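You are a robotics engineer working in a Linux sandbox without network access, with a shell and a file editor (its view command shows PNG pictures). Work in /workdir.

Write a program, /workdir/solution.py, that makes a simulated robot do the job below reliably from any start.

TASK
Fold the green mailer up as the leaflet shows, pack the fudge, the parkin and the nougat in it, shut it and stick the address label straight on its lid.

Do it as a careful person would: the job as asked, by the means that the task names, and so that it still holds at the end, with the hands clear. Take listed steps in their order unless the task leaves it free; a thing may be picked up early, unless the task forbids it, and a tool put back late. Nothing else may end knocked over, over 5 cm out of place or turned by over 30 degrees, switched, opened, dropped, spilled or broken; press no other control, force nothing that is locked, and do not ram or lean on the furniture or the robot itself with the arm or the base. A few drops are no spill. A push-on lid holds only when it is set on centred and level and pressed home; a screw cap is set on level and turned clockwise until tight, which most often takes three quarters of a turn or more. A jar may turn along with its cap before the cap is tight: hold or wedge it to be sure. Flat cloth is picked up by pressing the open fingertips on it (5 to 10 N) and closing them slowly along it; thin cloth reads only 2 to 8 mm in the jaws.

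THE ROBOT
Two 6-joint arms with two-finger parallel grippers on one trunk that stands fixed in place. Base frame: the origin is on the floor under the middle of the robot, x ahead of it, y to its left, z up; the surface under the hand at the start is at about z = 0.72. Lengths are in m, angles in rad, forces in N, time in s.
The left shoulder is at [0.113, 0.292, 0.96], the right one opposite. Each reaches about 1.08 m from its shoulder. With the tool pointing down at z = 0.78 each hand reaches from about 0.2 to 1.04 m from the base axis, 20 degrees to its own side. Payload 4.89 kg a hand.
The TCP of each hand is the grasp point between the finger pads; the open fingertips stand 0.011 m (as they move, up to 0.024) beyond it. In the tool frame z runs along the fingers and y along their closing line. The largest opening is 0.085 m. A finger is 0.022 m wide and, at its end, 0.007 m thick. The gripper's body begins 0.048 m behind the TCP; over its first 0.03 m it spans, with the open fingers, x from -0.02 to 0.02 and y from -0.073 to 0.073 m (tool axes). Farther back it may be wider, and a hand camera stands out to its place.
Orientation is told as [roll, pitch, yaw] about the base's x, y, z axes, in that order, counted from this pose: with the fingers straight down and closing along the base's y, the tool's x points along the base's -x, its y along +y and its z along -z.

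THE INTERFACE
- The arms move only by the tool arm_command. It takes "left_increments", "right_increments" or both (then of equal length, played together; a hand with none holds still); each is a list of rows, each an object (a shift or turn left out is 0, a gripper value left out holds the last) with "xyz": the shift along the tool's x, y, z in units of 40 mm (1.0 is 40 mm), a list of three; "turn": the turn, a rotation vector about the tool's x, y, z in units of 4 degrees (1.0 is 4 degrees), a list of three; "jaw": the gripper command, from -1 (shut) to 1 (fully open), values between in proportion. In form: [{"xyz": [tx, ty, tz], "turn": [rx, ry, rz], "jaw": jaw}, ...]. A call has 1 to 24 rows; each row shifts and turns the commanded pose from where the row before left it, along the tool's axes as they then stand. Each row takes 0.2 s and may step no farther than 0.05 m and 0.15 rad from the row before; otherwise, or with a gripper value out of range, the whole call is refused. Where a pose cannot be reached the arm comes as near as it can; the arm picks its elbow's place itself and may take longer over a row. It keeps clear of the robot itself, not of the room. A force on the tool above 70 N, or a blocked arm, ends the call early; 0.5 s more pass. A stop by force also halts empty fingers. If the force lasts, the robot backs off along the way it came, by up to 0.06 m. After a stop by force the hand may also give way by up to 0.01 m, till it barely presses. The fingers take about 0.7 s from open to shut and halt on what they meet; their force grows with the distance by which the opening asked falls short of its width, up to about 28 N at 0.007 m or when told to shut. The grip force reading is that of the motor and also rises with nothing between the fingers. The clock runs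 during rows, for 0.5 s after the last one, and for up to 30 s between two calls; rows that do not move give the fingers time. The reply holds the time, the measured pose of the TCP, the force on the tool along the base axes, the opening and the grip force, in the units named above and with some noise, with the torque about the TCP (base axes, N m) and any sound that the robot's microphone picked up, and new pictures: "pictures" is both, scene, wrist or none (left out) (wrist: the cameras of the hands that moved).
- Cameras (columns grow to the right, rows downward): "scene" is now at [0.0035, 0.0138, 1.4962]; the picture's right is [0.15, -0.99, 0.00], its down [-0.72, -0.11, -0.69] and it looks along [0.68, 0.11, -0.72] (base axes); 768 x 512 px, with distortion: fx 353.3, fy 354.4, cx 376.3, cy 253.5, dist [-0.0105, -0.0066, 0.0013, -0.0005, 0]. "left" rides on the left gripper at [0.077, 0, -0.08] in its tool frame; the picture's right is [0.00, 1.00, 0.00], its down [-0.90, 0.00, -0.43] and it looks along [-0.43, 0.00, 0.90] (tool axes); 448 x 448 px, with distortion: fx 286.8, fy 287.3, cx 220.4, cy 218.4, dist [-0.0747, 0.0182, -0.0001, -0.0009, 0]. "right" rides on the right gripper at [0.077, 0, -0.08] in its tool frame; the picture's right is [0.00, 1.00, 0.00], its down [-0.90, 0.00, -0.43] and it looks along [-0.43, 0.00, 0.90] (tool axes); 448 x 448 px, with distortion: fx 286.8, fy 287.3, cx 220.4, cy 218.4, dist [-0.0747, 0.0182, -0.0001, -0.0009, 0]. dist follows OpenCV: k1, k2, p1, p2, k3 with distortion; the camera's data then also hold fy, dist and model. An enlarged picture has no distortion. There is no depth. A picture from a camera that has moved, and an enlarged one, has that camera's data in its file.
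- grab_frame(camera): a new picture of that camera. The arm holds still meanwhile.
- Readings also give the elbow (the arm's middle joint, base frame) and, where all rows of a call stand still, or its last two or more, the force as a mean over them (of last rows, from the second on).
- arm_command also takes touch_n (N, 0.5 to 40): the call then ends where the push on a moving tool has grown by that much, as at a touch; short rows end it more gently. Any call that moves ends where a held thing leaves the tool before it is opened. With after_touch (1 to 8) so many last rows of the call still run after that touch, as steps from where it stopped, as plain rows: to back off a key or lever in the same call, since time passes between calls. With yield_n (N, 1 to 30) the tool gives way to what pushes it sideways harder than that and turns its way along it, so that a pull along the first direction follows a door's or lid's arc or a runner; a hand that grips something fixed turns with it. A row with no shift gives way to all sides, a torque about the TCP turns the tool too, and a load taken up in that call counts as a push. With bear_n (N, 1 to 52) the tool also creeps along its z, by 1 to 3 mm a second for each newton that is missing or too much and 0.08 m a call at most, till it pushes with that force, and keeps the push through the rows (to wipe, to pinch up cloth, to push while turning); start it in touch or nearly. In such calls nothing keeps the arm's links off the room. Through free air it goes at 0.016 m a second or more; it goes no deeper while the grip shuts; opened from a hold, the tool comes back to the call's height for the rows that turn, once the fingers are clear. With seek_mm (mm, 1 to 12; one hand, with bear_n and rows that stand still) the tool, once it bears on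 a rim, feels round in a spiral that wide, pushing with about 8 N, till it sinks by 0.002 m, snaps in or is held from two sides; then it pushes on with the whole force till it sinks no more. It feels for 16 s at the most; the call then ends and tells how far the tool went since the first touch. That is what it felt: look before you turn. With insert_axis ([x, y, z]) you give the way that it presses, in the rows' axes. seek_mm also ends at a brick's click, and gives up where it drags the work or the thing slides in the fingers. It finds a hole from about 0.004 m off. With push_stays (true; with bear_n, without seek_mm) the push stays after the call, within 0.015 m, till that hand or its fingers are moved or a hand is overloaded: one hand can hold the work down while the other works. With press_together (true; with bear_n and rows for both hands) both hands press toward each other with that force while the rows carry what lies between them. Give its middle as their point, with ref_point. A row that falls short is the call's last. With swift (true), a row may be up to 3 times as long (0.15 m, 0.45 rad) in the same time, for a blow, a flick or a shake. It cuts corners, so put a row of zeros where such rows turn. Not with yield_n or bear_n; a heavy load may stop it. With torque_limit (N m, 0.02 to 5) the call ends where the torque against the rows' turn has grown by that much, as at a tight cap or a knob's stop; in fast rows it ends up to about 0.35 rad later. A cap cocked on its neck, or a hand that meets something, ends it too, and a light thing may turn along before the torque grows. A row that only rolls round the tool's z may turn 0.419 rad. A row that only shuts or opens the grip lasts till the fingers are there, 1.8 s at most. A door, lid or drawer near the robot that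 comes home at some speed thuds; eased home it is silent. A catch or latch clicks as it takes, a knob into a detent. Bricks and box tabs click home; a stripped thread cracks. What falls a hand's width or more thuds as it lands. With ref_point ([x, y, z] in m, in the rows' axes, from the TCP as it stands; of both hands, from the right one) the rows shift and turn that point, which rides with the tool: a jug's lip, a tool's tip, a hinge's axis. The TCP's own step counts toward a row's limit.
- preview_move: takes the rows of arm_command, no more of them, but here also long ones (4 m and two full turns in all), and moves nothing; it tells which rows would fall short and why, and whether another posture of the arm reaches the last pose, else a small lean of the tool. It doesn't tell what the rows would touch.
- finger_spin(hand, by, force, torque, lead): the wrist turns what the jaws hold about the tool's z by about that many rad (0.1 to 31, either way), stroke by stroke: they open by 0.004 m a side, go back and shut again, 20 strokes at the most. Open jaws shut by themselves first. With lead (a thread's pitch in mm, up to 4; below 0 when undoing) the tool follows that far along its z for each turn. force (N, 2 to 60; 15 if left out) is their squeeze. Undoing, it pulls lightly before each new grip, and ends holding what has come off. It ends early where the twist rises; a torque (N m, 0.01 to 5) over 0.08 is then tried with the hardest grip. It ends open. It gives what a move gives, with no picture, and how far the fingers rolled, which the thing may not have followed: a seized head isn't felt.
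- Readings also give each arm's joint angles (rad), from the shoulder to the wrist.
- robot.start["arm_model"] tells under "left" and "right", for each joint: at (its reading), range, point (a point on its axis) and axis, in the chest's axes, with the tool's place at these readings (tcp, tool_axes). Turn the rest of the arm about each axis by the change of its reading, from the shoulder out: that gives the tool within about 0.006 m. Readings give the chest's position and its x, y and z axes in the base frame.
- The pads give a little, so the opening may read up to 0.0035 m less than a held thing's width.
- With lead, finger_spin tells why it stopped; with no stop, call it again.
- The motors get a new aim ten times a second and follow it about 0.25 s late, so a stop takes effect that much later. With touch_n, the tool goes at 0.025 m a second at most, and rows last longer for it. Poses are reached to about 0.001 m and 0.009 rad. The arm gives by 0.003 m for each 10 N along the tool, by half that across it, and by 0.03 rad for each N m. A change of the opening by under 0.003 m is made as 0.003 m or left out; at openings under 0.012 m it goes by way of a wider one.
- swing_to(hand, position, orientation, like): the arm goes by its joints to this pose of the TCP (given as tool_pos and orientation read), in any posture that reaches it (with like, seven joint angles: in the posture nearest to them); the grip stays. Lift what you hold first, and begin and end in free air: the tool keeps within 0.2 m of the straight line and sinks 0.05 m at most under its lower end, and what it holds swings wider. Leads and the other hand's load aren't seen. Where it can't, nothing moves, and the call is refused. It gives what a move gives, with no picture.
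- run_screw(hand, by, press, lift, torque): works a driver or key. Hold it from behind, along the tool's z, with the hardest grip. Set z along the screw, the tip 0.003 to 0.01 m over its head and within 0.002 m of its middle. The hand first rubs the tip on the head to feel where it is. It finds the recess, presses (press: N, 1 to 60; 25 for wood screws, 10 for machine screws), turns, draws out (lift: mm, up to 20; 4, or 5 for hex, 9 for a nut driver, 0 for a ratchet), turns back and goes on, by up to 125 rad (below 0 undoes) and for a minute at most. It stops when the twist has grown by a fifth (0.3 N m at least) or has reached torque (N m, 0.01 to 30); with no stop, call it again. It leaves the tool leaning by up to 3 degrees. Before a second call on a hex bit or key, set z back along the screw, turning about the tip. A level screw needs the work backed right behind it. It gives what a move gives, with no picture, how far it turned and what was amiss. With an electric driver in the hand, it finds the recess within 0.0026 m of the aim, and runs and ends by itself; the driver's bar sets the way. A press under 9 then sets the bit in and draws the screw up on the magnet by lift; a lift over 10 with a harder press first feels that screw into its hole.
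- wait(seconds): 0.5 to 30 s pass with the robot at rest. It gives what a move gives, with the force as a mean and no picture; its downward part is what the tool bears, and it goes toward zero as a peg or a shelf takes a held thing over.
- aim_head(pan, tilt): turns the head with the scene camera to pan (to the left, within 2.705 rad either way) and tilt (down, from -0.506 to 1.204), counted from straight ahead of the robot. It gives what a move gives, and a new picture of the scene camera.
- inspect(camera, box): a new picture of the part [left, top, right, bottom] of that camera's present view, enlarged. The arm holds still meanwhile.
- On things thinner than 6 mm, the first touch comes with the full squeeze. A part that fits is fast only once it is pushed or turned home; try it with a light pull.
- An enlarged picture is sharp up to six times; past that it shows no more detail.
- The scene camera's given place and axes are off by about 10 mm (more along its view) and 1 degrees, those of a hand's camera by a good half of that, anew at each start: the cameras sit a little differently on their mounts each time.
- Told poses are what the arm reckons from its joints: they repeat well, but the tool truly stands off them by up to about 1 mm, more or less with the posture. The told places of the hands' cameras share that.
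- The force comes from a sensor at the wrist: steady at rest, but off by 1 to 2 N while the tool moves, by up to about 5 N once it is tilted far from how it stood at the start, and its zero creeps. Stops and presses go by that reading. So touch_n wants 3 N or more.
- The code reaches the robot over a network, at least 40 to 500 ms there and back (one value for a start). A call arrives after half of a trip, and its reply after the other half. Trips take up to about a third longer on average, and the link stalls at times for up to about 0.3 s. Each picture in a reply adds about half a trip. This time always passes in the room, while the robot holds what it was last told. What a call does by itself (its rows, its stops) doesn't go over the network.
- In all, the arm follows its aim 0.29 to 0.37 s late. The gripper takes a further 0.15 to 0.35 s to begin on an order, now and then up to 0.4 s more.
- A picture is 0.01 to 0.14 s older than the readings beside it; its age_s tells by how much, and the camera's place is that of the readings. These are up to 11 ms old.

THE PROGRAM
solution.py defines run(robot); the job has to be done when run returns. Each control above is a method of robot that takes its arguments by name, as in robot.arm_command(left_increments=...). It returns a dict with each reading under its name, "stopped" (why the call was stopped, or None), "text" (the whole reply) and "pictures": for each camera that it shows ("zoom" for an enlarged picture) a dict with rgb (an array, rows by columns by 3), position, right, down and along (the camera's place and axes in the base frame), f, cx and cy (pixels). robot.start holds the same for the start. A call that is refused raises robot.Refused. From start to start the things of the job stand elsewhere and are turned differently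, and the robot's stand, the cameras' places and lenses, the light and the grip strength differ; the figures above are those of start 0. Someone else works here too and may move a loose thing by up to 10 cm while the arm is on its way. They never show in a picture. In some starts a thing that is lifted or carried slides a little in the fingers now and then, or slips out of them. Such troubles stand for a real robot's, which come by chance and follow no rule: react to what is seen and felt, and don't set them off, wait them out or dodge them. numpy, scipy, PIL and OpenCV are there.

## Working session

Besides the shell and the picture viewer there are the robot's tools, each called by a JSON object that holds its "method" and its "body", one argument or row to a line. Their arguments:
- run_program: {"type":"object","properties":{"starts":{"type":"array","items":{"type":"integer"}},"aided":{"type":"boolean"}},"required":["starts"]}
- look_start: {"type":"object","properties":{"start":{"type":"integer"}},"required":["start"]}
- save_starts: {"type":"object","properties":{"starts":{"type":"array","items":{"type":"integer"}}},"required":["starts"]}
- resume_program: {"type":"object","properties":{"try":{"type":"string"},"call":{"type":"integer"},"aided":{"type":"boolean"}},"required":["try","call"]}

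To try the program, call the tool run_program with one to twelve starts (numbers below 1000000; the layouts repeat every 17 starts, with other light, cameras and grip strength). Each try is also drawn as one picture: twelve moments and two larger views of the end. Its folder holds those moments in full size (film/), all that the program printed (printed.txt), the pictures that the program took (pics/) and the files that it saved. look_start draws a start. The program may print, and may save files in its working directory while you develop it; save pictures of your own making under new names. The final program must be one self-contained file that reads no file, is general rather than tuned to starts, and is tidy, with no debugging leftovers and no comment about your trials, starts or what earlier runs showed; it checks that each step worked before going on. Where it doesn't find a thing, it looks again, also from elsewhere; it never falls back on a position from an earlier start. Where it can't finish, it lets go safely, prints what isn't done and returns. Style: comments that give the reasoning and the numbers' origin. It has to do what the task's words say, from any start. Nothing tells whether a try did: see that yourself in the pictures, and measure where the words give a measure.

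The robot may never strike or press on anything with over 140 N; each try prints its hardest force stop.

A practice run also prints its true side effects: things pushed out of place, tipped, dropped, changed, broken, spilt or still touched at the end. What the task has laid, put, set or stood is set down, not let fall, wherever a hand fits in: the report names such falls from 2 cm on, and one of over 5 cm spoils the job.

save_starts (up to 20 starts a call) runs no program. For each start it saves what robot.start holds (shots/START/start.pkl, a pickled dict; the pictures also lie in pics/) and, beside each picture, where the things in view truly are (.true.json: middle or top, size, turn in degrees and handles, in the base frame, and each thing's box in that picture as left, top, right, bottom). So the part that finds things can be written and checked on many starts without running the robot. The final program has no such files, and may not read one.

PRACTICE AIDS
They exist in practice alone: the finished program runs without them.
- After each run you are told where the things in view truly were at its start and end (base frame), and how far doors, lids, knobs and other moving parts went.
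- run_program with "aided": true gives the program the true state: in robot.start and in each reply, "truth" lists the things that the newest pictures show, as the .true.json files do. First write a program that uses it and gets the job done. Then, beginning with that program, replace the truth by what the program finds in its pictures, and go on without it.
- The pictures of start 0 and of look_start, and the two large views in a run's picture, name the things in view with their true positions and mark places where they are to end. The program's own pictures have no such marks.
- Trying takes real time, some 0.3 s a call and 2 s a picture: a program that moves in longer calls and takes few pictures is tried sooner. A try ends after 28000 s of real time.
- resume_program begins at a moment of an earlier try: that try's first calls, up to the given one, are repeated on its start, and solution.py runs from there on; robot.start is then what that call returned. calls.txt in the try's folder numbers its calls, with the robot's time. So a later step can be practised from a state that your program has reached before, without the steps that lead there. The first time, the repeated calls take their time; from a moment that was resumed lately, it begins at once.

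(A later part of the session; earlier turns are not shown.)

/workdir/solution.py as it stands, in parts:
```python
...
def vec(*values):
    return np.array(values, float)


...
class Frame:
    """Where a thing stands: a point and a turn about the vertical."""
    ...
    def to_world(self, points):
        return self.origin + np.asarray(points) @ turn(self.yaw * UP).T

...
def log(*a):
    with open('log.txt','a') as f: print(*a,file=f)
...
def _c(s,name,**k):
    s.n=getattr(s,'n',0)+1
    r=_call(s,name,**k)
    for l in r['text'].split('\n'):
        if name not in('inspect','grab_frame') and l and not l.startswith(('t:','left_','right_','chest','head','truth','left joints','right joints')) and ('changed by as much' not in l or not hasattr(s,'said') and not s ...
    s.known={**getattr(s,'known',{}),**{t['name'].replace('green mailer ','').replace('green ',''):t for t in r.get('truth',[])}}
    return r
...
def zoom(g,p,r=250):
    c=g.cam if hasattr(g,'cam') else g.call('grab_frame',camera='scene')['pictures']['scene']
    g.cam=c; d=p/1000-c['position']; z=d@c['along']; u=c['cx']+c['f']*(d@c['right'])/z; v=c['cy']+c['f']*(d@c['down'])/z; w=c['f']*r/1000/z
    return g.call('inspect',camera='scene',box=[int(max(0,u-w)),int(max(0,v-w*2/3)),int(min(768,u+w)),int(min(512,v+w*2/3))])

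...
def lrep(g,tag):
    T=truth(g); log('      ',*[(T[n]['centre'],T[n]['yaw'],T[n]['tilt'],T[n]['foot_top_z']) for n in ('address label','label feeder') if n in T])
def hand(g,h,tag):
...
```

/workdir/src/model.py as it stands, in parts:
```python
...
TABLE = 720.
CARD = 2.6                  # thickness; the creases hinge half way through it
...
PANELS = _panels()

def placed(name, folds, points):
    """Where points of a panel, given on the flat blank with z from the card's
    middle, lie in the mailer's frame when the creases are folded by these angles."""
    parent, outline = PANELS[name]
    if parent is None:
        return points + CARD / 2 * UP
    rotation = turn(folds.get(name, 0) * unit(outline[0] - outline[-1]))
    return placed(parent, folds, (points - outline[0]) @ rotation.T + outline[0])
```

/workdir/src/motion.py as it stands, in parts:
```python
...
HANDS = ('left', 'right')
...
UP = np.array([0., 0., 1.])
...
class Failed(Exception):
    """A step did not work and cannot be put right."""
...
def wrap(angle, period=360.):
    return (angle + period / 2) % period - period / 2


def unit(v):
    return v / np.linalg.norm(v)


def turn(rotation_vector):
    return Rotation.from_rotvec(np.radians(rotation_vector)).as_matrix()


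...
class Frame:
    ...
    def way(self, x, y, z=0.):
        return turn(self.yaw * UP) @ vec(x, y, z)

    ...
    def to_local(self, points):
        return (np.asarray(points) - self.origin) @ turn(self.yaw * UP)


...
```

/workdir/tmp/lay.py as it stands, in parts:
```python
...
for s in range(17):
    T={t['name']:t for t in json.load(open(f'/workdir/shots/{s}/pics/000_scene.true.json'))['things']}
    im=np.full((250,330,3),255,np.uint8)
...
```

View /workdir/tmp/a.png

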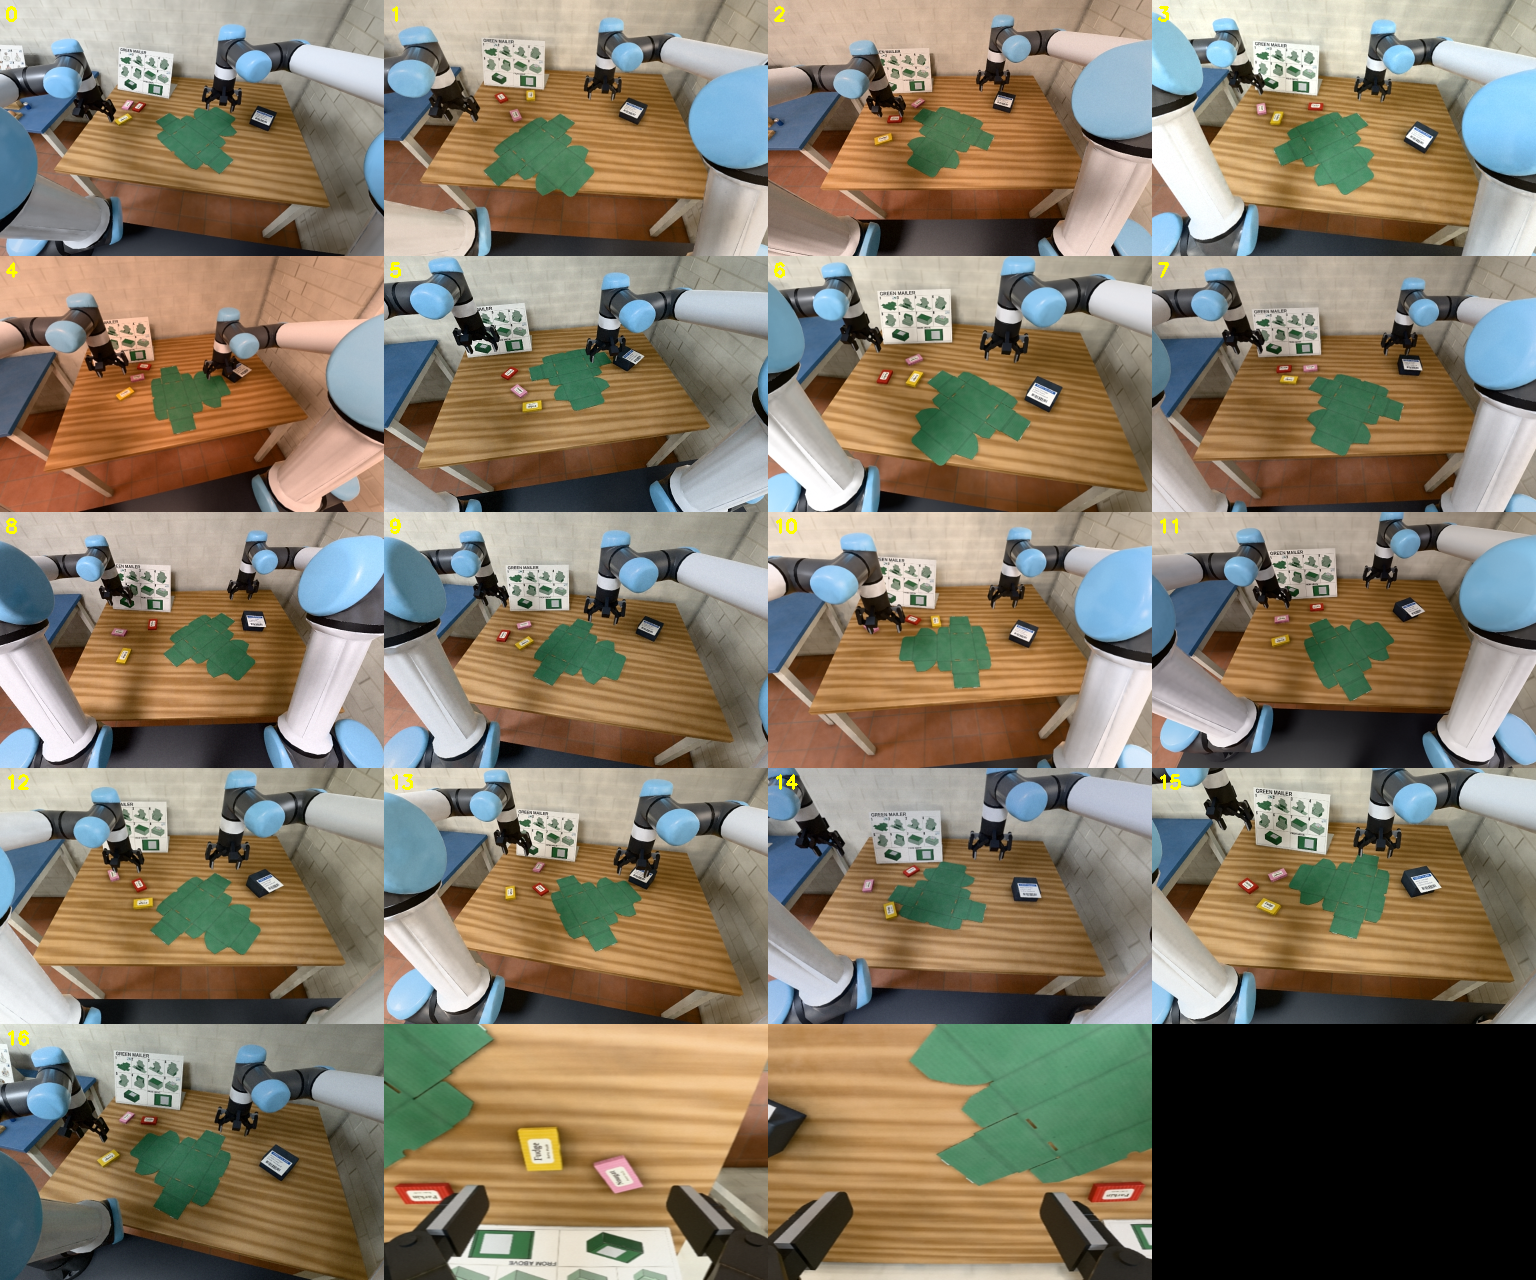

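```bash
cd /workdir; cat > tmp/col.py <<'E'
import pickle,cv2,numpy as np,json,sys
sys.path.insert(0,'/workdir')
from solution import *
def top(p,x0,x1,y0,y1,z,mm):
    X,Y=np.meshgrid(np.arange(x1,x0,-mm),np.arange(y1,y0,-mm),indexing='ij')
    P=np.stack([X,Y,X*0+z],-1).reshape(-1,3)/1000-p['position']
    c=P@np.array([p['right'],p['down'],p['along']]).T
    uv=cv2.projectPoints(c,np.zeros(3),np.zeros(3),np.array([[p['f'],0,p['cx']],[0,p['fy'],p['cy']],[0,0,1]]),np.array(p['dist']))[0].reshape(*X.shape,2).astype(np.float32)
    return cv2.remap(p['rgb'],uv[...,0],uv[...,1],cv2.INTER_LINEAR)
ims=[]
for s in range(17):
    st=pickle.load(open(f'/workdir/shots/{s}/start.pkl','rb')); p=st['pictures']['scene']
    im=top(p,100,1400,-1000,1000,720,5)[:,:,::-1].copy()
    for y in (-500,0,500): cv2.line(im,((1000-y)//5,0),((1000-y)//5,260),(255,255,0))
    for x in (400,900): cv2.line(im,(0,(1400-x)//5),(400,(1400-x)//5),(255,255,0))
    cv2.putText(im,str(s),(5,20),0,.6,(0,255,255),2); ims.append(im)
while len(ims)%4: ims.append(ims[0]*0)
cv2.imwrite('tmp/a.png',np.vstack([np.hstack(ims[i:i+4]) for i in range(0,len(ims),4)]))
E
python3 tmp/col.py
```

```text
(no output)
```

View /workdir/tmp/a.png

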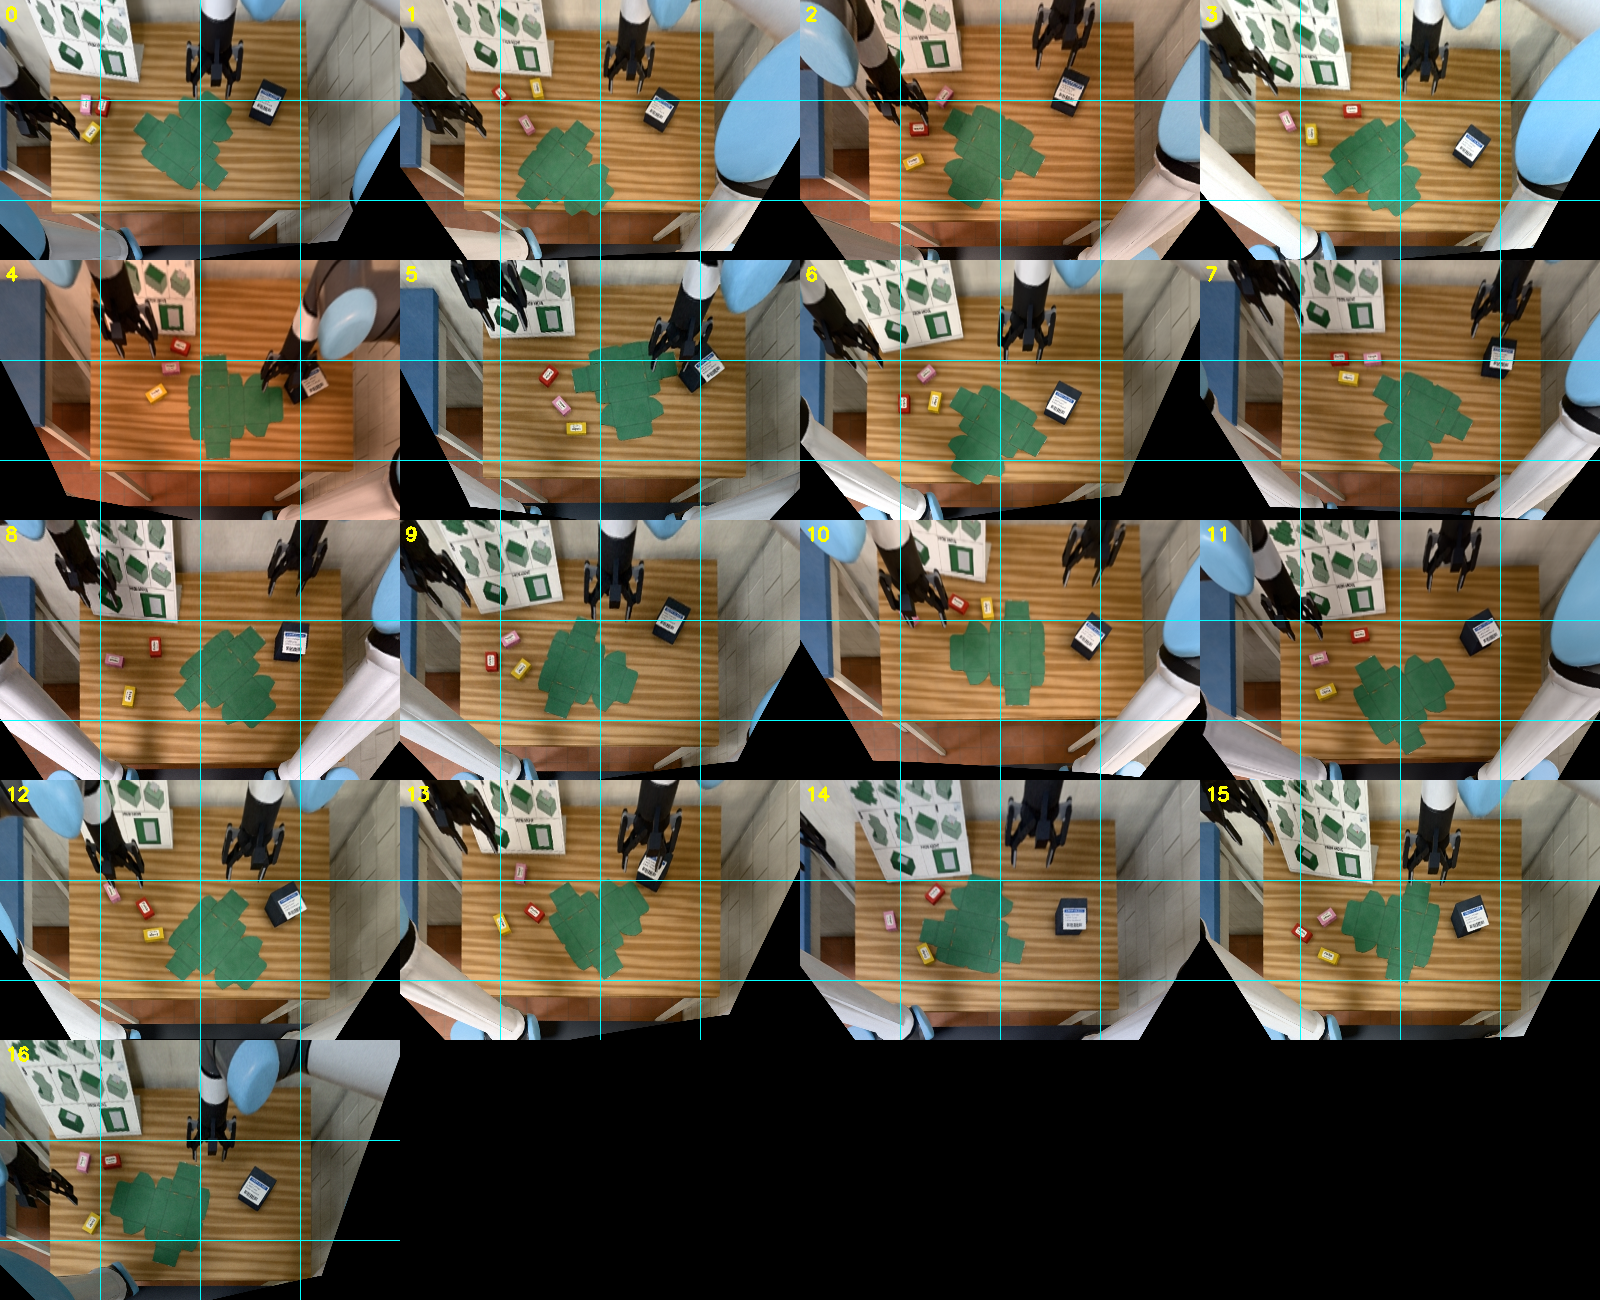

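```bash
cd /workdir; cat > tmp/col2.py <<'E'
import pickle,cv2,numpy as np,json,sys
sys.path.insert(0,'/workdir')
from solution import *
def samp(p,P):
    c=(np.array(P)/1000-p['position'])@np.array([p['right'],p['down'],p['along']]).T
    uv=cv2.projectPoints(c,np.zeros(3),np.zeros(3),np.array([[p['f'],0,p['cx']],[0,p['fy'],p['cy']],[0,0,1]]),np.array(p['dist']))[0].reshape(-1,2)
    h,w=p['rgb'].shape[:2]; ok=(c[:,2]>0)&(uv[:,0]>0)&(uv[:,0]<w-1)&(uv[:,1]>0)&(uv[:,1]<h-1)
    return uv[ok]
def lc(rgb):
    l=np.log(rgb.astype(float)+8); return np.stack([l[...,0]-l[...,1],l[...,2]-l[...,1],l[...,1]],-1)
W,H=700,700
can=np.full((H,2*W,3),255,np.uint8)
for s in range(17):
    st=pickle.load(open(f'/workdir/shots/{s}/start.pkl','rb'))
    T={t['name']:t for t in json.load(open(f'/workdir/shots/{s}/pics/000_scene.true.json'))['things']}
    for ci,cam in enumerate(('scene','left','right')):
        p=st['pictures'][cam]; L=lc(p['rgb'])
        G=np.array([(x,y,720) for x in range(420,900,8) for y in range(-520,520,8)])
        uv=samp(p,G).astype(int); v=L[uv[:,1],uv[:,0]]
        v=v[(v[:,0]-v[:,1]>0.45)]
        wood=np.median(v,0)
        if cam=='scene': print(s,np.round(wood,2),np.round(np.percentile(v-wood,[5,95],axis=0),2).tolist())
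        for n in ('green mailer','fudge','parkin','nougat','address label'):
            if n not in T: continue
            t=T[n]; f=Frame(vec(*t['centre'])*1000,t['yaw']); a,b=(t['size'][0]*500,t['size'][1]*500) if n!='green mailer' else (100,60)
            G=f.to_world([(x*a,y*b,t['size'][2]*500 if n!='green mailer' else 0) for x in np.linspace(-.8,.8,25) for y in np.linspace(-.8,.8,15)])
            uv=samp(p,G).astype(int)
            for u,w in uv:
                d=L[w,u]-wood; col=tuple(int(c) for c in p['rgb'][w,u][::-1])
                cv2.circle(can,(int(W/2+d[0]*200)+W*(ci>0),int(H/2+100-d[1]*250)),1,col,-1)
        for d in (v-wood)[::40]: cv2.circle(can,(int(W/2+d[0]*200)+W*(ci>0),int(H/2+100-d[1]*250)),1,(255,0,255),-1)
for k in (0,W):
    for a in np.arange(-1.5,1.6,.5): cv2.line(can,(int(W/2+a*200)+k,0),(int(W/2+a*200)+k,H),(200,200,200)); cv2.putText(can,f'{a:.1f}',(int(W/2+a*200)+k,H-5),0,.4,(0,0,0))
    for b in np.arange(-1,1.6,.5): cv2.line(can,(k,int(H/2+100-b*250)),(k+W,int(H/2+100-b*250)),(200,200,200)); cv2.putText(can,f'{b:.1f}',(k,int(H/2+100-b*250)),0,.4,(0,0,0))
cv2.imwrite('tmp/a.png',can)
E
python3 tmp/col2.py
```

```text
0 [ 0.26 -0.47  4.77] [[-0.05, -0.27, -0.39], [0.07, 0.12, 0.25]]
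1 [ 0.31 -0.53  4.83] [[-0.05, -0.24, -0.32], [0.06, 0.12, 0.25]]
2 [ 0.38 -0.55  4.77] [[-0.08, -0.29, -0.61], [0.09, 0.12, 0.24]]
3 [ 0.26 -0.52  4.89] [[-0.05, -0.28, -0.32], [0.07, 0.14, 0.27]]
4 [ 0.51 -0.65  4.65] [[-0.14, -0.3, -1.44], [0.08, 0.31, 0.27]]
5 [ 0.25 -0.47  4.78] [[-0.05, -0.23, -0.31], [0.07, 0.11, 0.22]]
6 [ 0.3  -0.55  4.76] [[-0.05, -0.28, -0.33], [0.07, 0.15, 0.27]]
7 [ 0.31 -0.52  4.7 ] [[-0.05, -0.23, -0.27], [0.06, 0.12, 0.22]]
8 [ 0.34 -0.58  4.64] [[-0.07, -0.35, -0.38], [0.08, 0.2, 0.36]]
9 [ 0.27 -0.47  4.75] [[-0.05, -0.27, -0.37], [0.07, 0.12, 0.24]]
10 [ 0.31 -0.48  4.91] [[-0.04, -0.2, -0.34], [0.06, 0.09, 0.22]]
11 [ 0.35 -0.65  4.55] [[-0.06, -0.27, -0.31], [0.06, 0.19, 0.26]]
12 [ 0.27 -0.51  4.81] [[-0.05, -0.25, -0.36], [0.07, 0.12, 0.23]]
13 [ 0.29 -0.53  4.8 ] [[-0.05, -0.26, -0.33], [0.07, 0.12, 0.25]]
14 [ 0.25 -0.4   4.74] [[-0.05, -0.2, -0.32], [0.07, 0.09, 0.27]]
15 [ 0.26 -0.54  4.74] [[-0.06, -0.27, -0.29], [0.07, 0.15, 0.3]]
16 [ 0.25 -0.52  4.56] [[-0.06, -0.28, -0.37], [0.08, 0.15, 0.29]]
```

View /workdir/tmp/a.png

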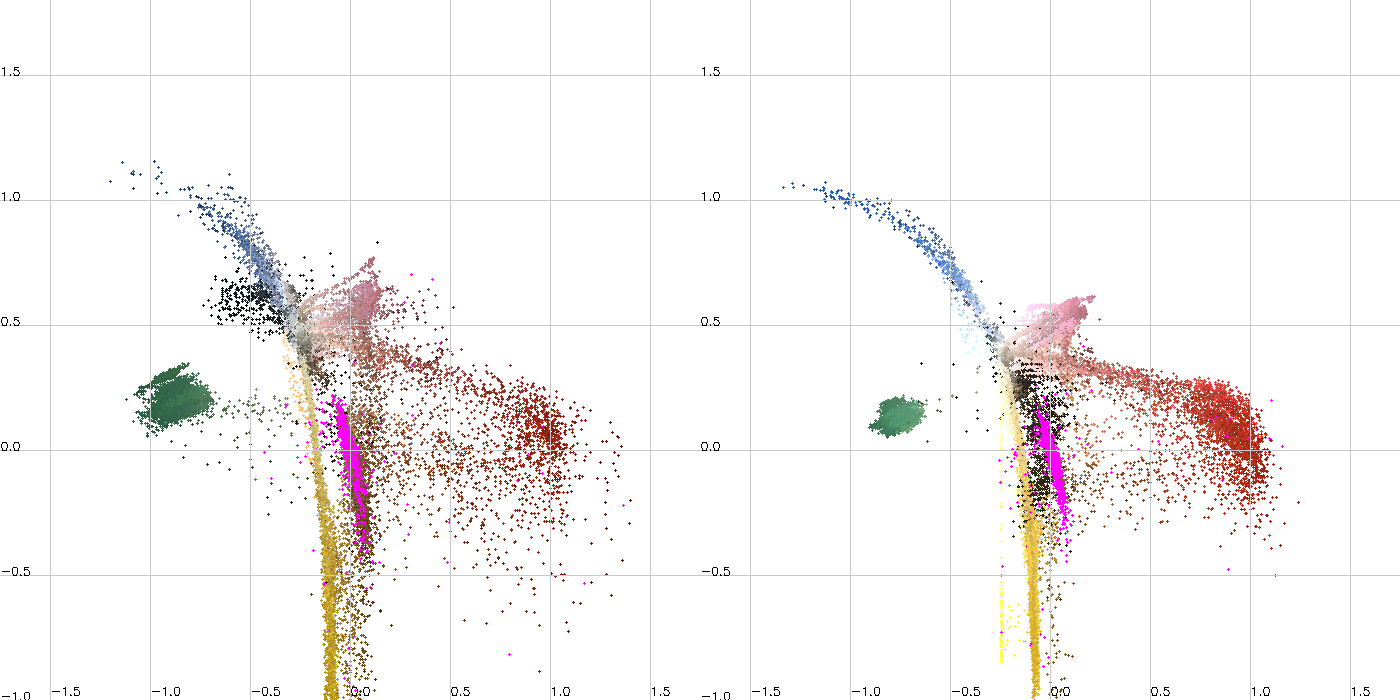

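```bash
cd /workdir; python3 - <<'E'
import json,pickle
s=pickle.load(open('runs/031_start0/snaps/078_sides.pkl','rb'))
print({k:v for k,v in s['pics'][1].items() if k!='rgb'}); print({k:v for k,v in s['pics'][0].items() if k!='rgb'})
for n,t in s['truth'].items(): print(n,t)
s=pickle.load(open('runs/032_start0/snaps/003_fudge.pkl','rb'))
print({k:v for k,v in s['pics'][0].items() if k!='rgb'})
print(s['reading']['text'])
E
```

```text
{'position': array([0.0035, 0.0138, 1.4962]), 'right': array([ 0.1526, -0.9883,  0.    ]), 'down': array([-0.7154, -0.1104, -0.6899]), 'along': array([ 0.6818,  0.1053, -0.7239]), 'f': 1076.2, 'cx': 278.7, 'cy': 59.6, 'age_s': 0.051}
{'position': array([0.0035, 0.0139, 1.4962]), 'right': array([ 0.1526, -0.9883,  0.    ]), 'down': array([-0.7154, -0.1104, -0.6899]), 'along': array([ 0.6818,  0.1053, -0.7239]), 'f': 353.3, 'cx': 376.3, 'cy': 253.5, 'fy': 354.4, 'dist': array([-0.0105, -0.0066,  0.0013, -0.0005,  0.    ]), 'model': 'radial', 'age_s': 0.022}
mailer {'name': 'green mailer', 'centre': [0.479, 0.005, 0.721], 'size': [0.206, 0.128, 0.003], 'yaw': -91.0, 'tilt': 0, 'foot_top_z': [0.72, 0.723]}
inside {'name': 'green mailer inside', 'top': [0.483, 0.005, 0.723], 'size': [0.162, 0.101], 'yaw': -91.0}
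address label {'name': 'address label', 'centre': [0.806, -0.307, 0.795], 'size': [0.1, 0.092, 0.0], 'yaw': -115.0, 'tilt': 0, 'foot_top_z': [0.794, 0.796]}
left front ear {'name': 'green mailer left front ear', 'centre': [0.446, 0.106, 0.757], 'handles': [[0.469, 0.106, 0.753]], 'moves': 'turns', 'axis': [0.01, 0.0, -1.0], 'pivot': [0.417, 0.106, 0.759], 'now': 89.6, 'shut_open': [90.0, 0.0]}
left back ear {'name': 'green mailer left back ear', 'centre': [0.517, 0.105, 0.757], 'handles': [[0.494, 0.105, 0.753]], 'moves': 'turns', 'axis': [0.01, 0.0, 1.0], 'pivot': [0.546, 0.104, 0.759], 'now': 89.6, 'shut_open': [90.0, 0.0]}
front wall {'name': 'green mailer front wall', 'centre': [0.414, 0.007, 0.758], 'moves': 'turns', 'axis': [0.03, 1.0, 0.0], 'pivot': [0.416, 0.007, 0.721], 'now': 88.2, 'shut_open': [90.0, 0.0]}
back wall {'name': 'green mailer back wall', 'centre': [0.545, 0.004, 0.758], 'moves': 'turns', 'axis': [-0.03, -1.0, 0.0], 'pivot': [0.543, 0.004, 0.721], 'now': 87.8, 'shut_open': [90.0, 0.0]}
left outer wall {'name': 'green mailer left outer wall', 'centre': [0.481, 0.109, 0.758], 'moves': 'turns', 'axis': [1.0, -0.02, 0.0], 'pivot': [0.481, 0.108, 0.721], 'now': 89.7, 'shut_open': [90.0, 0.0]}
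right inner wall {'name': 'green mailer right inner wall', 'centre': [0.478, -0.091, 0.759], 'handles': [[0.478, -0.091, 0.731]], 'moves': 'turns', 'axis': [-1.0, 0.02, 0.0], 'pivot': [0.477, -0.092, 0.795], 'now': 96.0, 'shut_open': [90.0, 0.0]}
right wall top {'name': 'green mailer right wall top', 'centre': [0.477, -0.095, 0.795], 'moves': 'turns', 'axis': [-1.0, 0.02, 0.0], 'pivot': [0.477, -0.099, 0.795], 'now': 83.4, 'shut_open': [90.0, 0.0]}
left wall top {'name': 'green mailer left wall top', 'centre': [0.481, 0.105, 0.795], 'moves': 'turns', 'axis': [1.0, -0.02, 0.0], 'pivot': [0.481, 0.109, 0.795], 'now': 80.9, 'shut_open': [90.0, 0.0]}
right lid wing {'name': 'green mailer right lid wing', 'centre': [0.546, -0.116, 0.857], 'handles': [[0.546, -0.144, 0.87]], 'moves': 'turns', 'axis': [-0.05, 0.0, -1.0], 'pivot': [0.547, -0.088, 0.855], 'now': 0.0, 'shut_open': [90.0, 0.0]}
right outer wall {'name': 'green mailer right outer wall', 'centre': [0.477, -0.098, 0.758], 'moves': 'turns', 'axis': [-1.0, 0.02, 0.0], 'pivot': [0.477, -0.098, 0.721], 'now': 89.7, 'shut_open': [90.0, 0.0]}
right back ear {'name': 'green mailer right back ear', 'centre': [0.513, -0.096, 0.757], 'handles': [[0.49, -0.095, 0.753]], 'moves': 'turns', 'axis': [-0.01, 0.0, -1.0], 'pivot': [0.542, -0.096, 0.759], 'now': 89.6, 'shut_open': [90.0, 0.0]}
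lid {'name': 'green mailer lid', 'centre': [0.549, 0.004, 0.857], 'moves': 'turns', 'axis': [-0.03, -1.0, 0.0], 'pivot': [0.546, 0.004, 0.794], 'now': -0.7, 'shut_open': [90.0, 0.0]}
right front ear {'name': 'green mailer right front ear', 'centre': [0.442, -0.094, 0.757], 'handles': [[0.465, -0.095, 0.753]], 'moves': 'turns', 'axis': [-0.01, 0.0, 1.0], 'pivot': [0.413, -0.094, 0.759], 'now': 89.6, 'shut_open': [90.0, 0.0]}
left inner wall {'name': 'green mailer left inner wall', 'centre': [0.481, 0.102, 0.76], 'handles': [[0.481, 0.101, 0.731]], 'moves': 'turns', 'axis': [1.0, -0.02, 0.0], 'pivot': [0.481, 0.102, 0.796], 'now': 98.5, 'shut_open': [90.0, 0.0]}
fudge {'name': 'fudge', 'centre': [0.744, 0.534, 0.728], 'size': [0.095, 0.052, 0.016], 'yaw': 142.0, 'tilt': 0, 'foot_top_z': [0.72, 0.736]}
parkin {'name': 'parkin', 'centre': [0.876, 0.477, 0.728], 'size': [0.088, 0.055, 0.016], 'yaw': 165.0, 'tilt': 0, 'foot_top_z': [0.72, 0.736]}
nougat {'name': 'nougat', 'centre': [0.885, 0.56, 0.728], 'size': [0.085, 0.048, 0.016], 'yaw': 175.0, 'tilt': 0, 'foot_top_z': [0.72, 0.736]}
left lid wing {'name': 'green mailer left lid wing', 'centre': [0.552, 0.123, 0.857], 'handles': [[0.554, 0.152, 0.87]], 'moves': 'turns', 'axis': [0.05, 0.0, 1.0], 'pivot': [0.552, 0.096, 0.855], 'now': -0.1, 'shut_open': [90.0, 0.0]}
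{'position': array([0.6792, 0.5846, 0.9443]), 'right': array([ 0.6158,  0.7879, -0.0025]), 'down': array([ 0.7127, -0.5556,  0.4283]), 'along': array([ 0.3361, -0.2654, -0.9036]), 'f': 286.8, 'cx': 220.4, 'cy': 218.4, 'fy': 287.3, 'dist': array([-0.0747,  0.0182, -0.0001, -0.0009,  0.    ]), 'model': 'radial', 'age_s': 0.045}
taken
```

```bash
cd /workdir; python3 - <<'E'
s=open('src/model.py').read()
s=s[:s.index('def placed')]+'''def panel_frames(folds):
    """name: the rotation and shift that take a panel from the flat blank (z from the
    card's middle) to its place in the mailer, with the creases folded by these angles."""
    frames = {}
    for name, (parent, outline) in PANELS.items():
        rotation, shift = frames.get(parent, (np.eye(3), CARD / 2 * UP))
        if folds.get(name):
            fold = turn(folds[name] * unit(outline[0] - outline[-1]))
            rotation, shift = rotation @ fold, shift + rotation @ (outline[0] - fold @ outline[0])
        frames[name] = rotation, shift
    return frames


def placed(name, folds, points):
    rotation, shift = panel_frames(folds)[name]
    return points @ rotation.T + shift
'''
open('src/model.py','w').write(s)
E
cat > src/vision.py <<'E'


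# ---------------------------------------------------------------------------
# Pictures
# ---------------------------------------------------------------------------

class View:
    """One picture without distortion, its camera's place, and its colours.

    Colours are told as log(R/G) and log(B/G) less those of the table's wood in the
    same picture, which cancels the light and the camera's cast.  On that scale white
    lies at (-0.25, 0.45), the card at (-0.8, 0.2), the parkin at (0.9, 0.1), the nougat
    at (0.1, 0.55) and the fudge at (-0.1, -0.9)."""

    def __init__(self, picture, camera, error):
        self.camera, self.error = camera, error
        self.told = 1000 * np.array(picture['position']), np.array([picture[k] for k in ('right', 'down', 'along')])
        self.focus, self.centre = picture['f'], vec(picture['cx'], picture['cy'])
        rgb = picture['rgb']
        if 'dist' in picture:
            lens, plain = (np.array([[self.focus, 0, picture['cx']], [0, fy, picture['cy']], [0, 0, 1]])
                           for fy in (picture['fy'], self.focus))
            rgb = cv2.undistort(rgb, lens, np.array(picture['dist']), None, plain)
        self.size = vec(*rgb.shape[1::-1])
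        red, green, blue = cv2.split(np.log(cv2.GaussianBlur(rgb.astype(np.float32), (0, 0), 0.6) + 8))
        colours = np.dstack([red - green, blue - green, green])
        table = self.sample(colours, self.project(TABLE_GRID))
        wood = table[(table[:, 0] - table[:, 1] > 0.4) & (table[:, 2] > 4)]
        if len(wood) < 20:
            raise Failed('the table is not in the picture')
        self.red, self.blue, self.light = cv2.split(colours - np.median(wood, axis=0).astype(np.float32))
        # 0 on the wood, 1 on the card
        self.green = np.clip(np.minimum(-self.red / 0.7, (0.55 - self.blue) / 0.22), 0, 1)
        other = (self.green < 0.6) & ((self.blue > 0.3) | (self.light < -1.3))
        other = cv2.morphologyEx(other.astype(np.uint8), cv2.MORPH_OPEN, np.ones((7, 7), np.uint8))
        self.screened = cv2.dilate(other, np.ones((9, 9), np.uint8)).astype(np.float32)   # by an arm, say

    def place(self, error=None):
        """The camera's position and axes, put right by its error on the mount: a
        shift and a turn in its own axes."""
        error = self.error if error is None else error
        position, axes = self.told
        return position + error[:3] @ axes, turn(error[3:]) @ axes

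    def project(self, points, error=None):
        position, axes = self.place(error)
        seen = (points - position) @ axes.T
        return self.centre + self.focus * seen[..., :2] / np.maximum(seen[..., 2:], 1)

    def on_level(self, pixels, z):
        position, axes = self.place()
        rays = np.c_[(pixels - self.centre) / self.focus, np.ones(len(pixels))] @ axes
        return position + rays * (z - position[2]) / np.minimum(rays[:, 2:], -1e-3)

    def inside(self, pixels, margin=0):
        return ((pixels >= margin) & (pixels <= self.size - 1 - margin)).all(-1)

    @staticmethod
    def sample(image, pixels):
        flat = np.clip(pixels, -9, 9999).reshape(1, -1, 2).astype(np.float32)
        parts = [cv2.remap(image, flat[:, i:i + 30000], None, cv2.INTER_LINEAR) for i in range(0, flat.shape[1], 30000)]
        return np.concatenate(parts, 1).reshape(pixels.shape[:-1] + image.shape[2:])


# The part of the table that the hands reach.
TABLE_GRID = np.array([(x, y, TABLE) for x in range(350, 1000, 10) for y in range(-600, 600, 10)])


def _blank_map():
    """The number of the panel (from 1) at each mm of the flat blank."""
    image = np.zeros((700, 700), np.uint8)
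    for number, (_, outline) in enumerate(PANELS.values(), 1):
        cv2.fillPoly(image, [np.int32(16 * (outline[:, :2] + 350))], number, shift=4)
    return image


BLANK_MAP = _blank_map()


def panel_at(points):
    column, row = np.moveaxis(np.clip(np.round(points[..., :2]) + 350, 0, 699).astype(int), -1, 0)
    return BLANK_MAP[row, column] - 1.


def _rim():
    """Points every 6 mm round each panel: the panel's number, the point, the way
    outward, and whether the card is cut there (or only creased)."""
    found = []
    for number, (_, outline) in enumerate(PANELS.values()):
        for a, b in zip(outline, np.roll(outline, -1, 0)):
            count = int(np.linalg.norm(b - a) / 6)
            found += [(number, a + (i + 0.5) / count * (b - a), np.cross(unit(b - a), UP)) for i in range(count)]
    number, point, outward = map(np.array, zip(*found))
    return number, point, outward, panel_at(point + 1.4 * outward) < 0


RIM_PANEL, RIM, RIM_OUT, RIM_CUT = _rim()


class Outline:
    """The points of the mailer's rim at which a picture should turn from green to
    something else: its silhouette, and the cut edges, which show the brown core."""

    def __init__(self, view, box, folds):
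        self.view = view
        rotations, shifts = map(np.array, zip(*panel_frames(folds).values()))
        eye = box.to_local(view.place()[0])

        def turned(vectors):
            return np.einsum('nij,nj->ni', rotations[RIM_PANEL], vectors)

        def hits(points):
            """How far toward each point its ray meets each panel; inf if it does not."""
            start = np.einsum('kij,ki->kj', rotations, eye - shifts)[:, None]
            ray = (points - eye) @ rotations
            part = -start[..., 2] / np.where(ray[..., 2], ray[..., 2], 1e-9)
            met = panel_at(start + part[..., None] * ray) == np.arange(len(PANELS))[:, None]
            return np.where(met & (part > 0), part, np.inf)

        normal, outward = rotations[RIM_PANEL, :, 2], turned(RIM_OUT)
        sight = eye - turned(RIM) - shifts[RIM_PANEL]
        distance = np.linalg.norm(sight, axis=1)
        sight /= distance[:, None]
        facing = (normal * sight).sum(1)
        flat = RIM + np.outer(np.sign(facing), CARD / 2 * UP)
        points = turned(flat) + shifts[RIM_PANEL]
        across = np.cross(np.cross(normal, outward), sight) * np.sign(facing)[:, None]
        across /= np.linalg.norm(across, axis=1, keepdims=True)
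        hidden = hits(points - 2 * across).min(0) < 1 - (2 + 4 / np.maximum(abs(facing), 0.3)) / distance
        cut = RIM_CUT * CARD * (outward * sight).sum(1) * view.focus / distance > 1.5
        bare = np.isinf(hits(points + 2.5 * across).min(0)) & np.isinf(hits(points + 6 * across).min(0))
        pixels = view.project(box.to_world(points))
        keep = (~hidden & (cut | bare) & (abs(facing) > 0.08) & view.inside(pixels, 6)
                & (view.sample(view.screened, pixels) == 0))
        self.panel, self.flat, self.pixels = RIM_PANEL[keep], flat[keep], pixels[keep]
        normals = view.project(box.to_world(points + across))[keep] - self.pixels
        self.normals = normals / np.linalg.norm(normals, axis=1, keepdims=True)
        self.scale = view.focus / distance[keep]    # pixels to the mm

    def search(self, reach):
        """Look up to reach pixels across the outline for the steepest drop of green;
        keeps how far off it lies and how clear it is (0 to 1)."""
        offsets = np.arange(-reach - 1.5, reach + 1.6, 0.5)
        across = self.pixels[:, None] + offsets[:, None] * self.normals[:, None]
        along = self.normals[:, None, ::-1] * (1, -1)
        profile = np.mean([self.view.sample(self.view.green, across + k * along) for k in (-3, -1, 1, 3)], axis=0)
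        drop = profile[:, :-4] - profile[:, 4:]
        best = np.argmax((drop * (1 - 0.5 * (offsets[2:-2] / (reach + 1)) ** 2))[:, 1:-1], axis=1) + 1
        before, peak, after = (drop[np.arange(len(best)), best + k] for k in (-1, 0, 1))
        self.off = offsets[best + 2] + np.clip(0.25 * (after - before) / np.maximum(2 * peak - before - after, 1e-3), -0.5, 0.5)
        self.clear = np.clip((peak - 0.08) / 0.2, 0, 1)
        return self

    def misfit(self, box, folds, error):
        """How many pixels the edges that were found lie off those of this state."""
        rotations, shifts = map(np.array, zip(*panel_frames(folds).values()))
        points = box.to_world(np.einsum('nij,nj->ni', rotations[self.panel], self.flat) + shifts[self.panel])
        return ((self.view.project(points, error) - self.pixels) * self.normals).sum(1) - self.off

    def matched(self):
        """For each point, how well (0 to 1) an edge is seen within about 2 mm of it."""
        if not len(self.panel):
            return np.zeros(0)
        self.search(max(2., 2 * np.median(self.scale)))
        return self.clear


def fit_mailer(views, box, folds, free=(), calibrate=False, reaches=(12, 8, 5, 3, 2, 2)):
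    """Move the mailer's model, with the folds named in free, until its outline lies on
    the edges in the views.  With calibrate the cameras' errors are fitted along with it."""
    cameras = sorted({view.camera for view in views}) if calibrate else []
    errors = {view.camera: view.error for view in views}
    first = np.concatenate([box.origin[:2], [box.yaw], [folds.get(name, 0) for name in free]]
                           + [errors[camera] for camera in cameras])
    # What is not seen stays near where it was thought to be; the cameras' figures are the robot's.
    spread = np.concatenate([(20, 20, 5), np.full(len(free), 3.)] + [(10, 10, 10, 1, 1, 1)] * len(cameras))

    def state(values):
        found = dict(zip(cameras, values[3 + len(free):].reshape(-1, 6)))
        return (Frame(vec(*values[:2], TABLE), values[2]), {**folds, **dict(zip(free, values[3:]))}, {**errors, **found})

    def misfit(values):
        box, folds, errors = state(values)
        return np.concatenate([outline.misfit(box, folds, errors[outline.view.camera]) for outline in outlines])

    values = first
    for reach in reaches:
        outlines = [Outline(view, *state(values)[:2]) for view in views]
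        outlines = [outline.search(max(2., reach * np.median(outline.scale))) for outline in outlines if len(outline.panel)]
        if not outlines:
            break
        clear = np.concatenate([outline.clear for outline in outlines])
        tolerance = np.concatenate([np.maximum(0.6, reach / 3 * outline.scale) for outline in outlines])
        now = misfit(values)
        slopes = np.array([misfit(values + 0.05 * row) - now for row in np.eye(len(values))]).T / 0.05
        step = np.zeros(len(values))
        for _ in range(4):      # Gauss-Newton with Cauchy weights
            weighted = slopes.T * clear / (1 + ((now + slopes @ step) / tolerance) ** 2)
            step = -np.linalg.solve(weighted @ slopes + np.diag(spread ** -2.), weighted @ now + (values - first) / spread ** 2)
        values = values + step
        for view in views:
            view.error = state(values)[2][view.camera]
    return state(values)[:2]


def overlap(view, box, folds):
    """Green less bare table under the mailer's silhouette, as a part of its area."""
    canvas = np.zeros(view.green.shape, np.uint8)[::4, ::4].copy()
    for name, (rotation, shift) in panel_frames(folds).items():
        pixels = view.project(box.to_world(PANELS[name][1] @ rotation.T + shift))
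        cv2.fillPoly(canvas, [np.int32(4 * np.clip(pixels, -4e3, 4e3))], 1, shift=4)
    green, unscreened = view.green[::4, ::4] > 0.5, view.screened[::4, ::4] == 0
    return ((2. * green - 1) * unscreened)[canvas > 0].sum() / max(canvas.sum(), 1)


def search_mailer(view, folds):
    """Where the mailer roughly stands: on the largest patch of green (the leaflet's
    drawings are smaller), turned so that it covers it best."""
    count, labels, stats, centres = cv2.connectedComponentsWithStats(cv2.morphologyEx(
        (view.green > 0.5).astype(np.uint8), cv2.MORPH_CLOSE, np.ones((3, 3), np.uint8)))
    if count < 2:
        raise Failed('the mailer is not to be seen')
    rows, columns = np.nonzero(labels == 1 + np.argmax(stats[1:, cv2.CC_STAT_AREA]))
    middle = np.mean([rotation @ PANELS[name][1].mean(0) + shift for name, (rotation, shift) in panel_frames(folds).items()], axis=0)
    spot = view.on_level(np.c_[columns, rows], TABLE + middle[2]).mean(0)

    def frame(values):
        return Frame(spot - Frame(0, values[2]).way(*middle) + vec(*values[:2], 0), values[2])

    def cost(values):
        return -overlap(view, frame(values), folds)
    rough = sorted((vec(0, 0, yaw) for yaw in range(-180, 180, 10)), key=cost)[:3]
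    fits = [optimize.minimize(cost, first, method='Nelder-Mead', options={
        'initial_simplex': first + np.vstack([np.zeros(3), np.diag((25, 25, 6))]), 'xatol': 0.7, 'fatol': 1}) for first in rough]
    return frame(min(fits, key=lambda fit: fit.fun).x)
E
cat > mk.sh <<'E'
cd /workdir; cat src/motion.py src/model.py src/vision.py src/fold.py src/lid.py src/dev.py src/exp.py > solution.py; python3 -c "import solution"
E
sh mk.sh
cat > tmp/vt.py <<'E'
import pickle,cv2,numpy as np,json,sys,time
sys.path.insert(0,'/workdir')
from solution import *
NAMES={'front wall':'front','back wall':'back','lid':'lid','tuck flap':'tuck'}
for h in HANDS: NAMES.update({f'{h} outer wall':f'{h} outer',f'{h} wall top':f'{h} top',f'{h} inner wall':f'{h} inner',f'{h} front ear':f'{h} front ear',f'{h} back ear':f'{h} back ear',f'{h} lid wing':f'{h} wing'})
def tfolds(T): return {NAMES[n]:t['now'] for n,t in T.items() if n in NAMES}
def tfr(t): return Frame(vec(t['centre'][0]*1000,t['centre'][1]*1000,720),t['yaw'])
def draw(pic,v,box,folds,k=1):
    rgb=pic['rgb']
    if 'dist' in pic: rgb=cv2.undistort(rgb,np.array([[pic['f'],0,pic['cx']],[0,pic['fy'],pic['cy']],[0,0,1]]),np.array(pic['dist']),None,np.array([[pic['f'],0,pic['cx']],[0,pic['f'],pic['cy']],[0,0,1]]))
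    im=cv2.resize(rgb[:,:,::-1],None,fx=k,fy=k,interpolation=cv2.INTER_CUBIC)
    o=Outline(v,box,folds); m=o.matched()
    for p,c,n,f in zip(o.pixels,m,o.normals,o.off if len(m) else []):
        q=(p+.5)*k-.5
        cv2.circle(im,tuple(np.int32(q*16)),20,(255,255,0) if c>.5 else (0,0,255),-1,cv2.LINE_AA,4)
        if c>.5: cv2.line(im,tuple(np.int32(q*16)),tuple(np.int32((q+n*f*k*8)*16)),(255,255,255),1,cv2.LINE_AA,4)
    return im
def grid(ims,n,w,path='/workdir/tmp/a.png'):
    h=max(int(i.shape[0]*w/i.shape[1]) for i in ims); out=[]
    for i in ims:
        r=cv2.resize(i,(w,int(i.shape[0]*w/i.shape[1])),interpolation=cv2.INTER_AREA); c=np.zeros((h,w,3),np.uint8); c[:len(r)]=r; out.append(c)
    while len(out)%n: out.append(out[0]*0)
    cv2.imwrite(path,np.vstack([np.hstack(out[i:i+n]) for i in range(0,len(out),n)]))
E
cat > tmp/v1.py <<'E'
from vt import *
for s in range(17):
    st=pickle.load(open(f'/workdir/shots/{s}/start.pkl','rb'))
    T={t['name']:t for t in json.load(open(f'/workdir/shots/{s}/pics/000_scene.true.json'))['things']}
    t0=time.time(); v=View(st['pictures']['scene'],'scene',np.zeros(6)); t1=time.time()
    b=search_mailer(v,{}); t2=time.time()
    c,_=fit_mailer([v],b,{},calibrate=True); t3=time.time(); t=tfr(T['green mailer'])
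    m=Outline(v,c,{}).matched()
    print(s,np.round(b.origin-t.origin)[:2],round(wrap(b.yaw-t.yaw),1),np.round(c.origin-t.origin)[:2],round(wrap(c.yaw-t.yaw),1),np.round(v.error,1),len(m),round(m.mean(),2),np.round([t1-t0,t2-t1,t3-t2],2))
E
cd tmp; python3 v1.py
```

```text
0 [0. 6.] 0.8 [3. 7.] 1.2 [ 0.1 -2.2 -3.2 -0.3  0.1 -0.2] 310 0.99 [0.03 0.14 0.03]
1 [-85. -28.] 107.4 [-56. -29.] 107.0 [-0.6  3.8 -6.7 -2.1 -0.3  0.7] 311 0.24 [0.01 0.15 0.03]
2 [-77. -13.] -113.1 [-98. -22.] -111.9 [-2.1  2.2 10.4  0.7  0.5 -0.2] 310 0.23 [0.01 0.14 0.03]
3 [-106.   21.] 112.3 [-95.  11.] 110.4 [-2.7  4.6  1.2 -0.7 -1.1  1.5] 311 0.25 [0.01 0.15 0.03]
4 [  6. -10.] -0.6 [-0. -5.] -0.1 [ 0.9  4.3  6.8 -0.3  0.1 -0.4] 294 0.98 [0.01 0.14 0.03]
5 [-73.  17.] 120.9 [-79.  15.] 119.9 [-0.6 -2.9 -1.1 -0.2  0.6 -0.4] 274 0.24 [0.01 0.14 0.03]
6 [-93. -10.] -106.5 [-79.  -2.] -107.8 [ 1.5  1.6 -3.9 -1.4  1.  -1.1] 305 0.23 [0.01 0.15 0.03]
7 [-103.  -20.] -114.2 [-101.  -17.] -111.1 [ 0.7  4.9  4.4 -0.3  0.5 -0.8] 310 0.25 [0.01 0.15 0.03]
8 [-92. -30.] 119.5 [-72. -54.] 117.0 [-6.   0.5 -7.3 -1.  -0.6  1.3] 304 0.35 [0.01 0.13 0.03]
9 [-31.   5.] -0.9 [-22.   2.] 0.1 [-1.1  4.   1.4 -0.8 -0.3  0.4] 312 0.98 [0.01 0.15 0.03]
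10 [12. 34.] 1.2 [ 5. 25.] 1.7 [-2.3  5.6  7.8 -0.1 -0.6  1. ] 311 0.99 [0.01 0.15 0.03]
11 [ 7. -2.] 1.8 [7. 2.] 1.0 [ 1.2  3.8  4.9 -0.4  0.3 -0.3] 310 0.99 [0.02 0.16 0.03]
12 [-78. -27.] 107.8 [-73. -27.] 106.4 [-0.2  6.2  4.8 -0.6 -0.5  0.5] 311 0.24 [0.02 0.17 0.03]
13 [19.  2.] 0.8 [19.  7.] -0.2 [ 1.3 -2.5 -2.8 -0.1  0.4 -0.5] 308 0.99 [0.01 0.15 0.03]
14 [-2. 23.] -0.1 [-4. 21.] 1.1 [-0.6  4.8  6.5 -0.4 -0.   0. ] 303 0.99 [0.02 0.17 0.03]
15 [-1. -4.] 0.4 [-1. -2.] -0.3 [ 0.4 -1.6 -2.  -0.2  0.2 -0.2] 299 0.99 [0.01 0.17 0.04]
16 [-3.  2.] -0.6 [-8.  1.] -0.2 [-0.1  0.3  2.3  0.1 -0.1  0.1] 310 0.99 [0.02 0.17 0.03]
```

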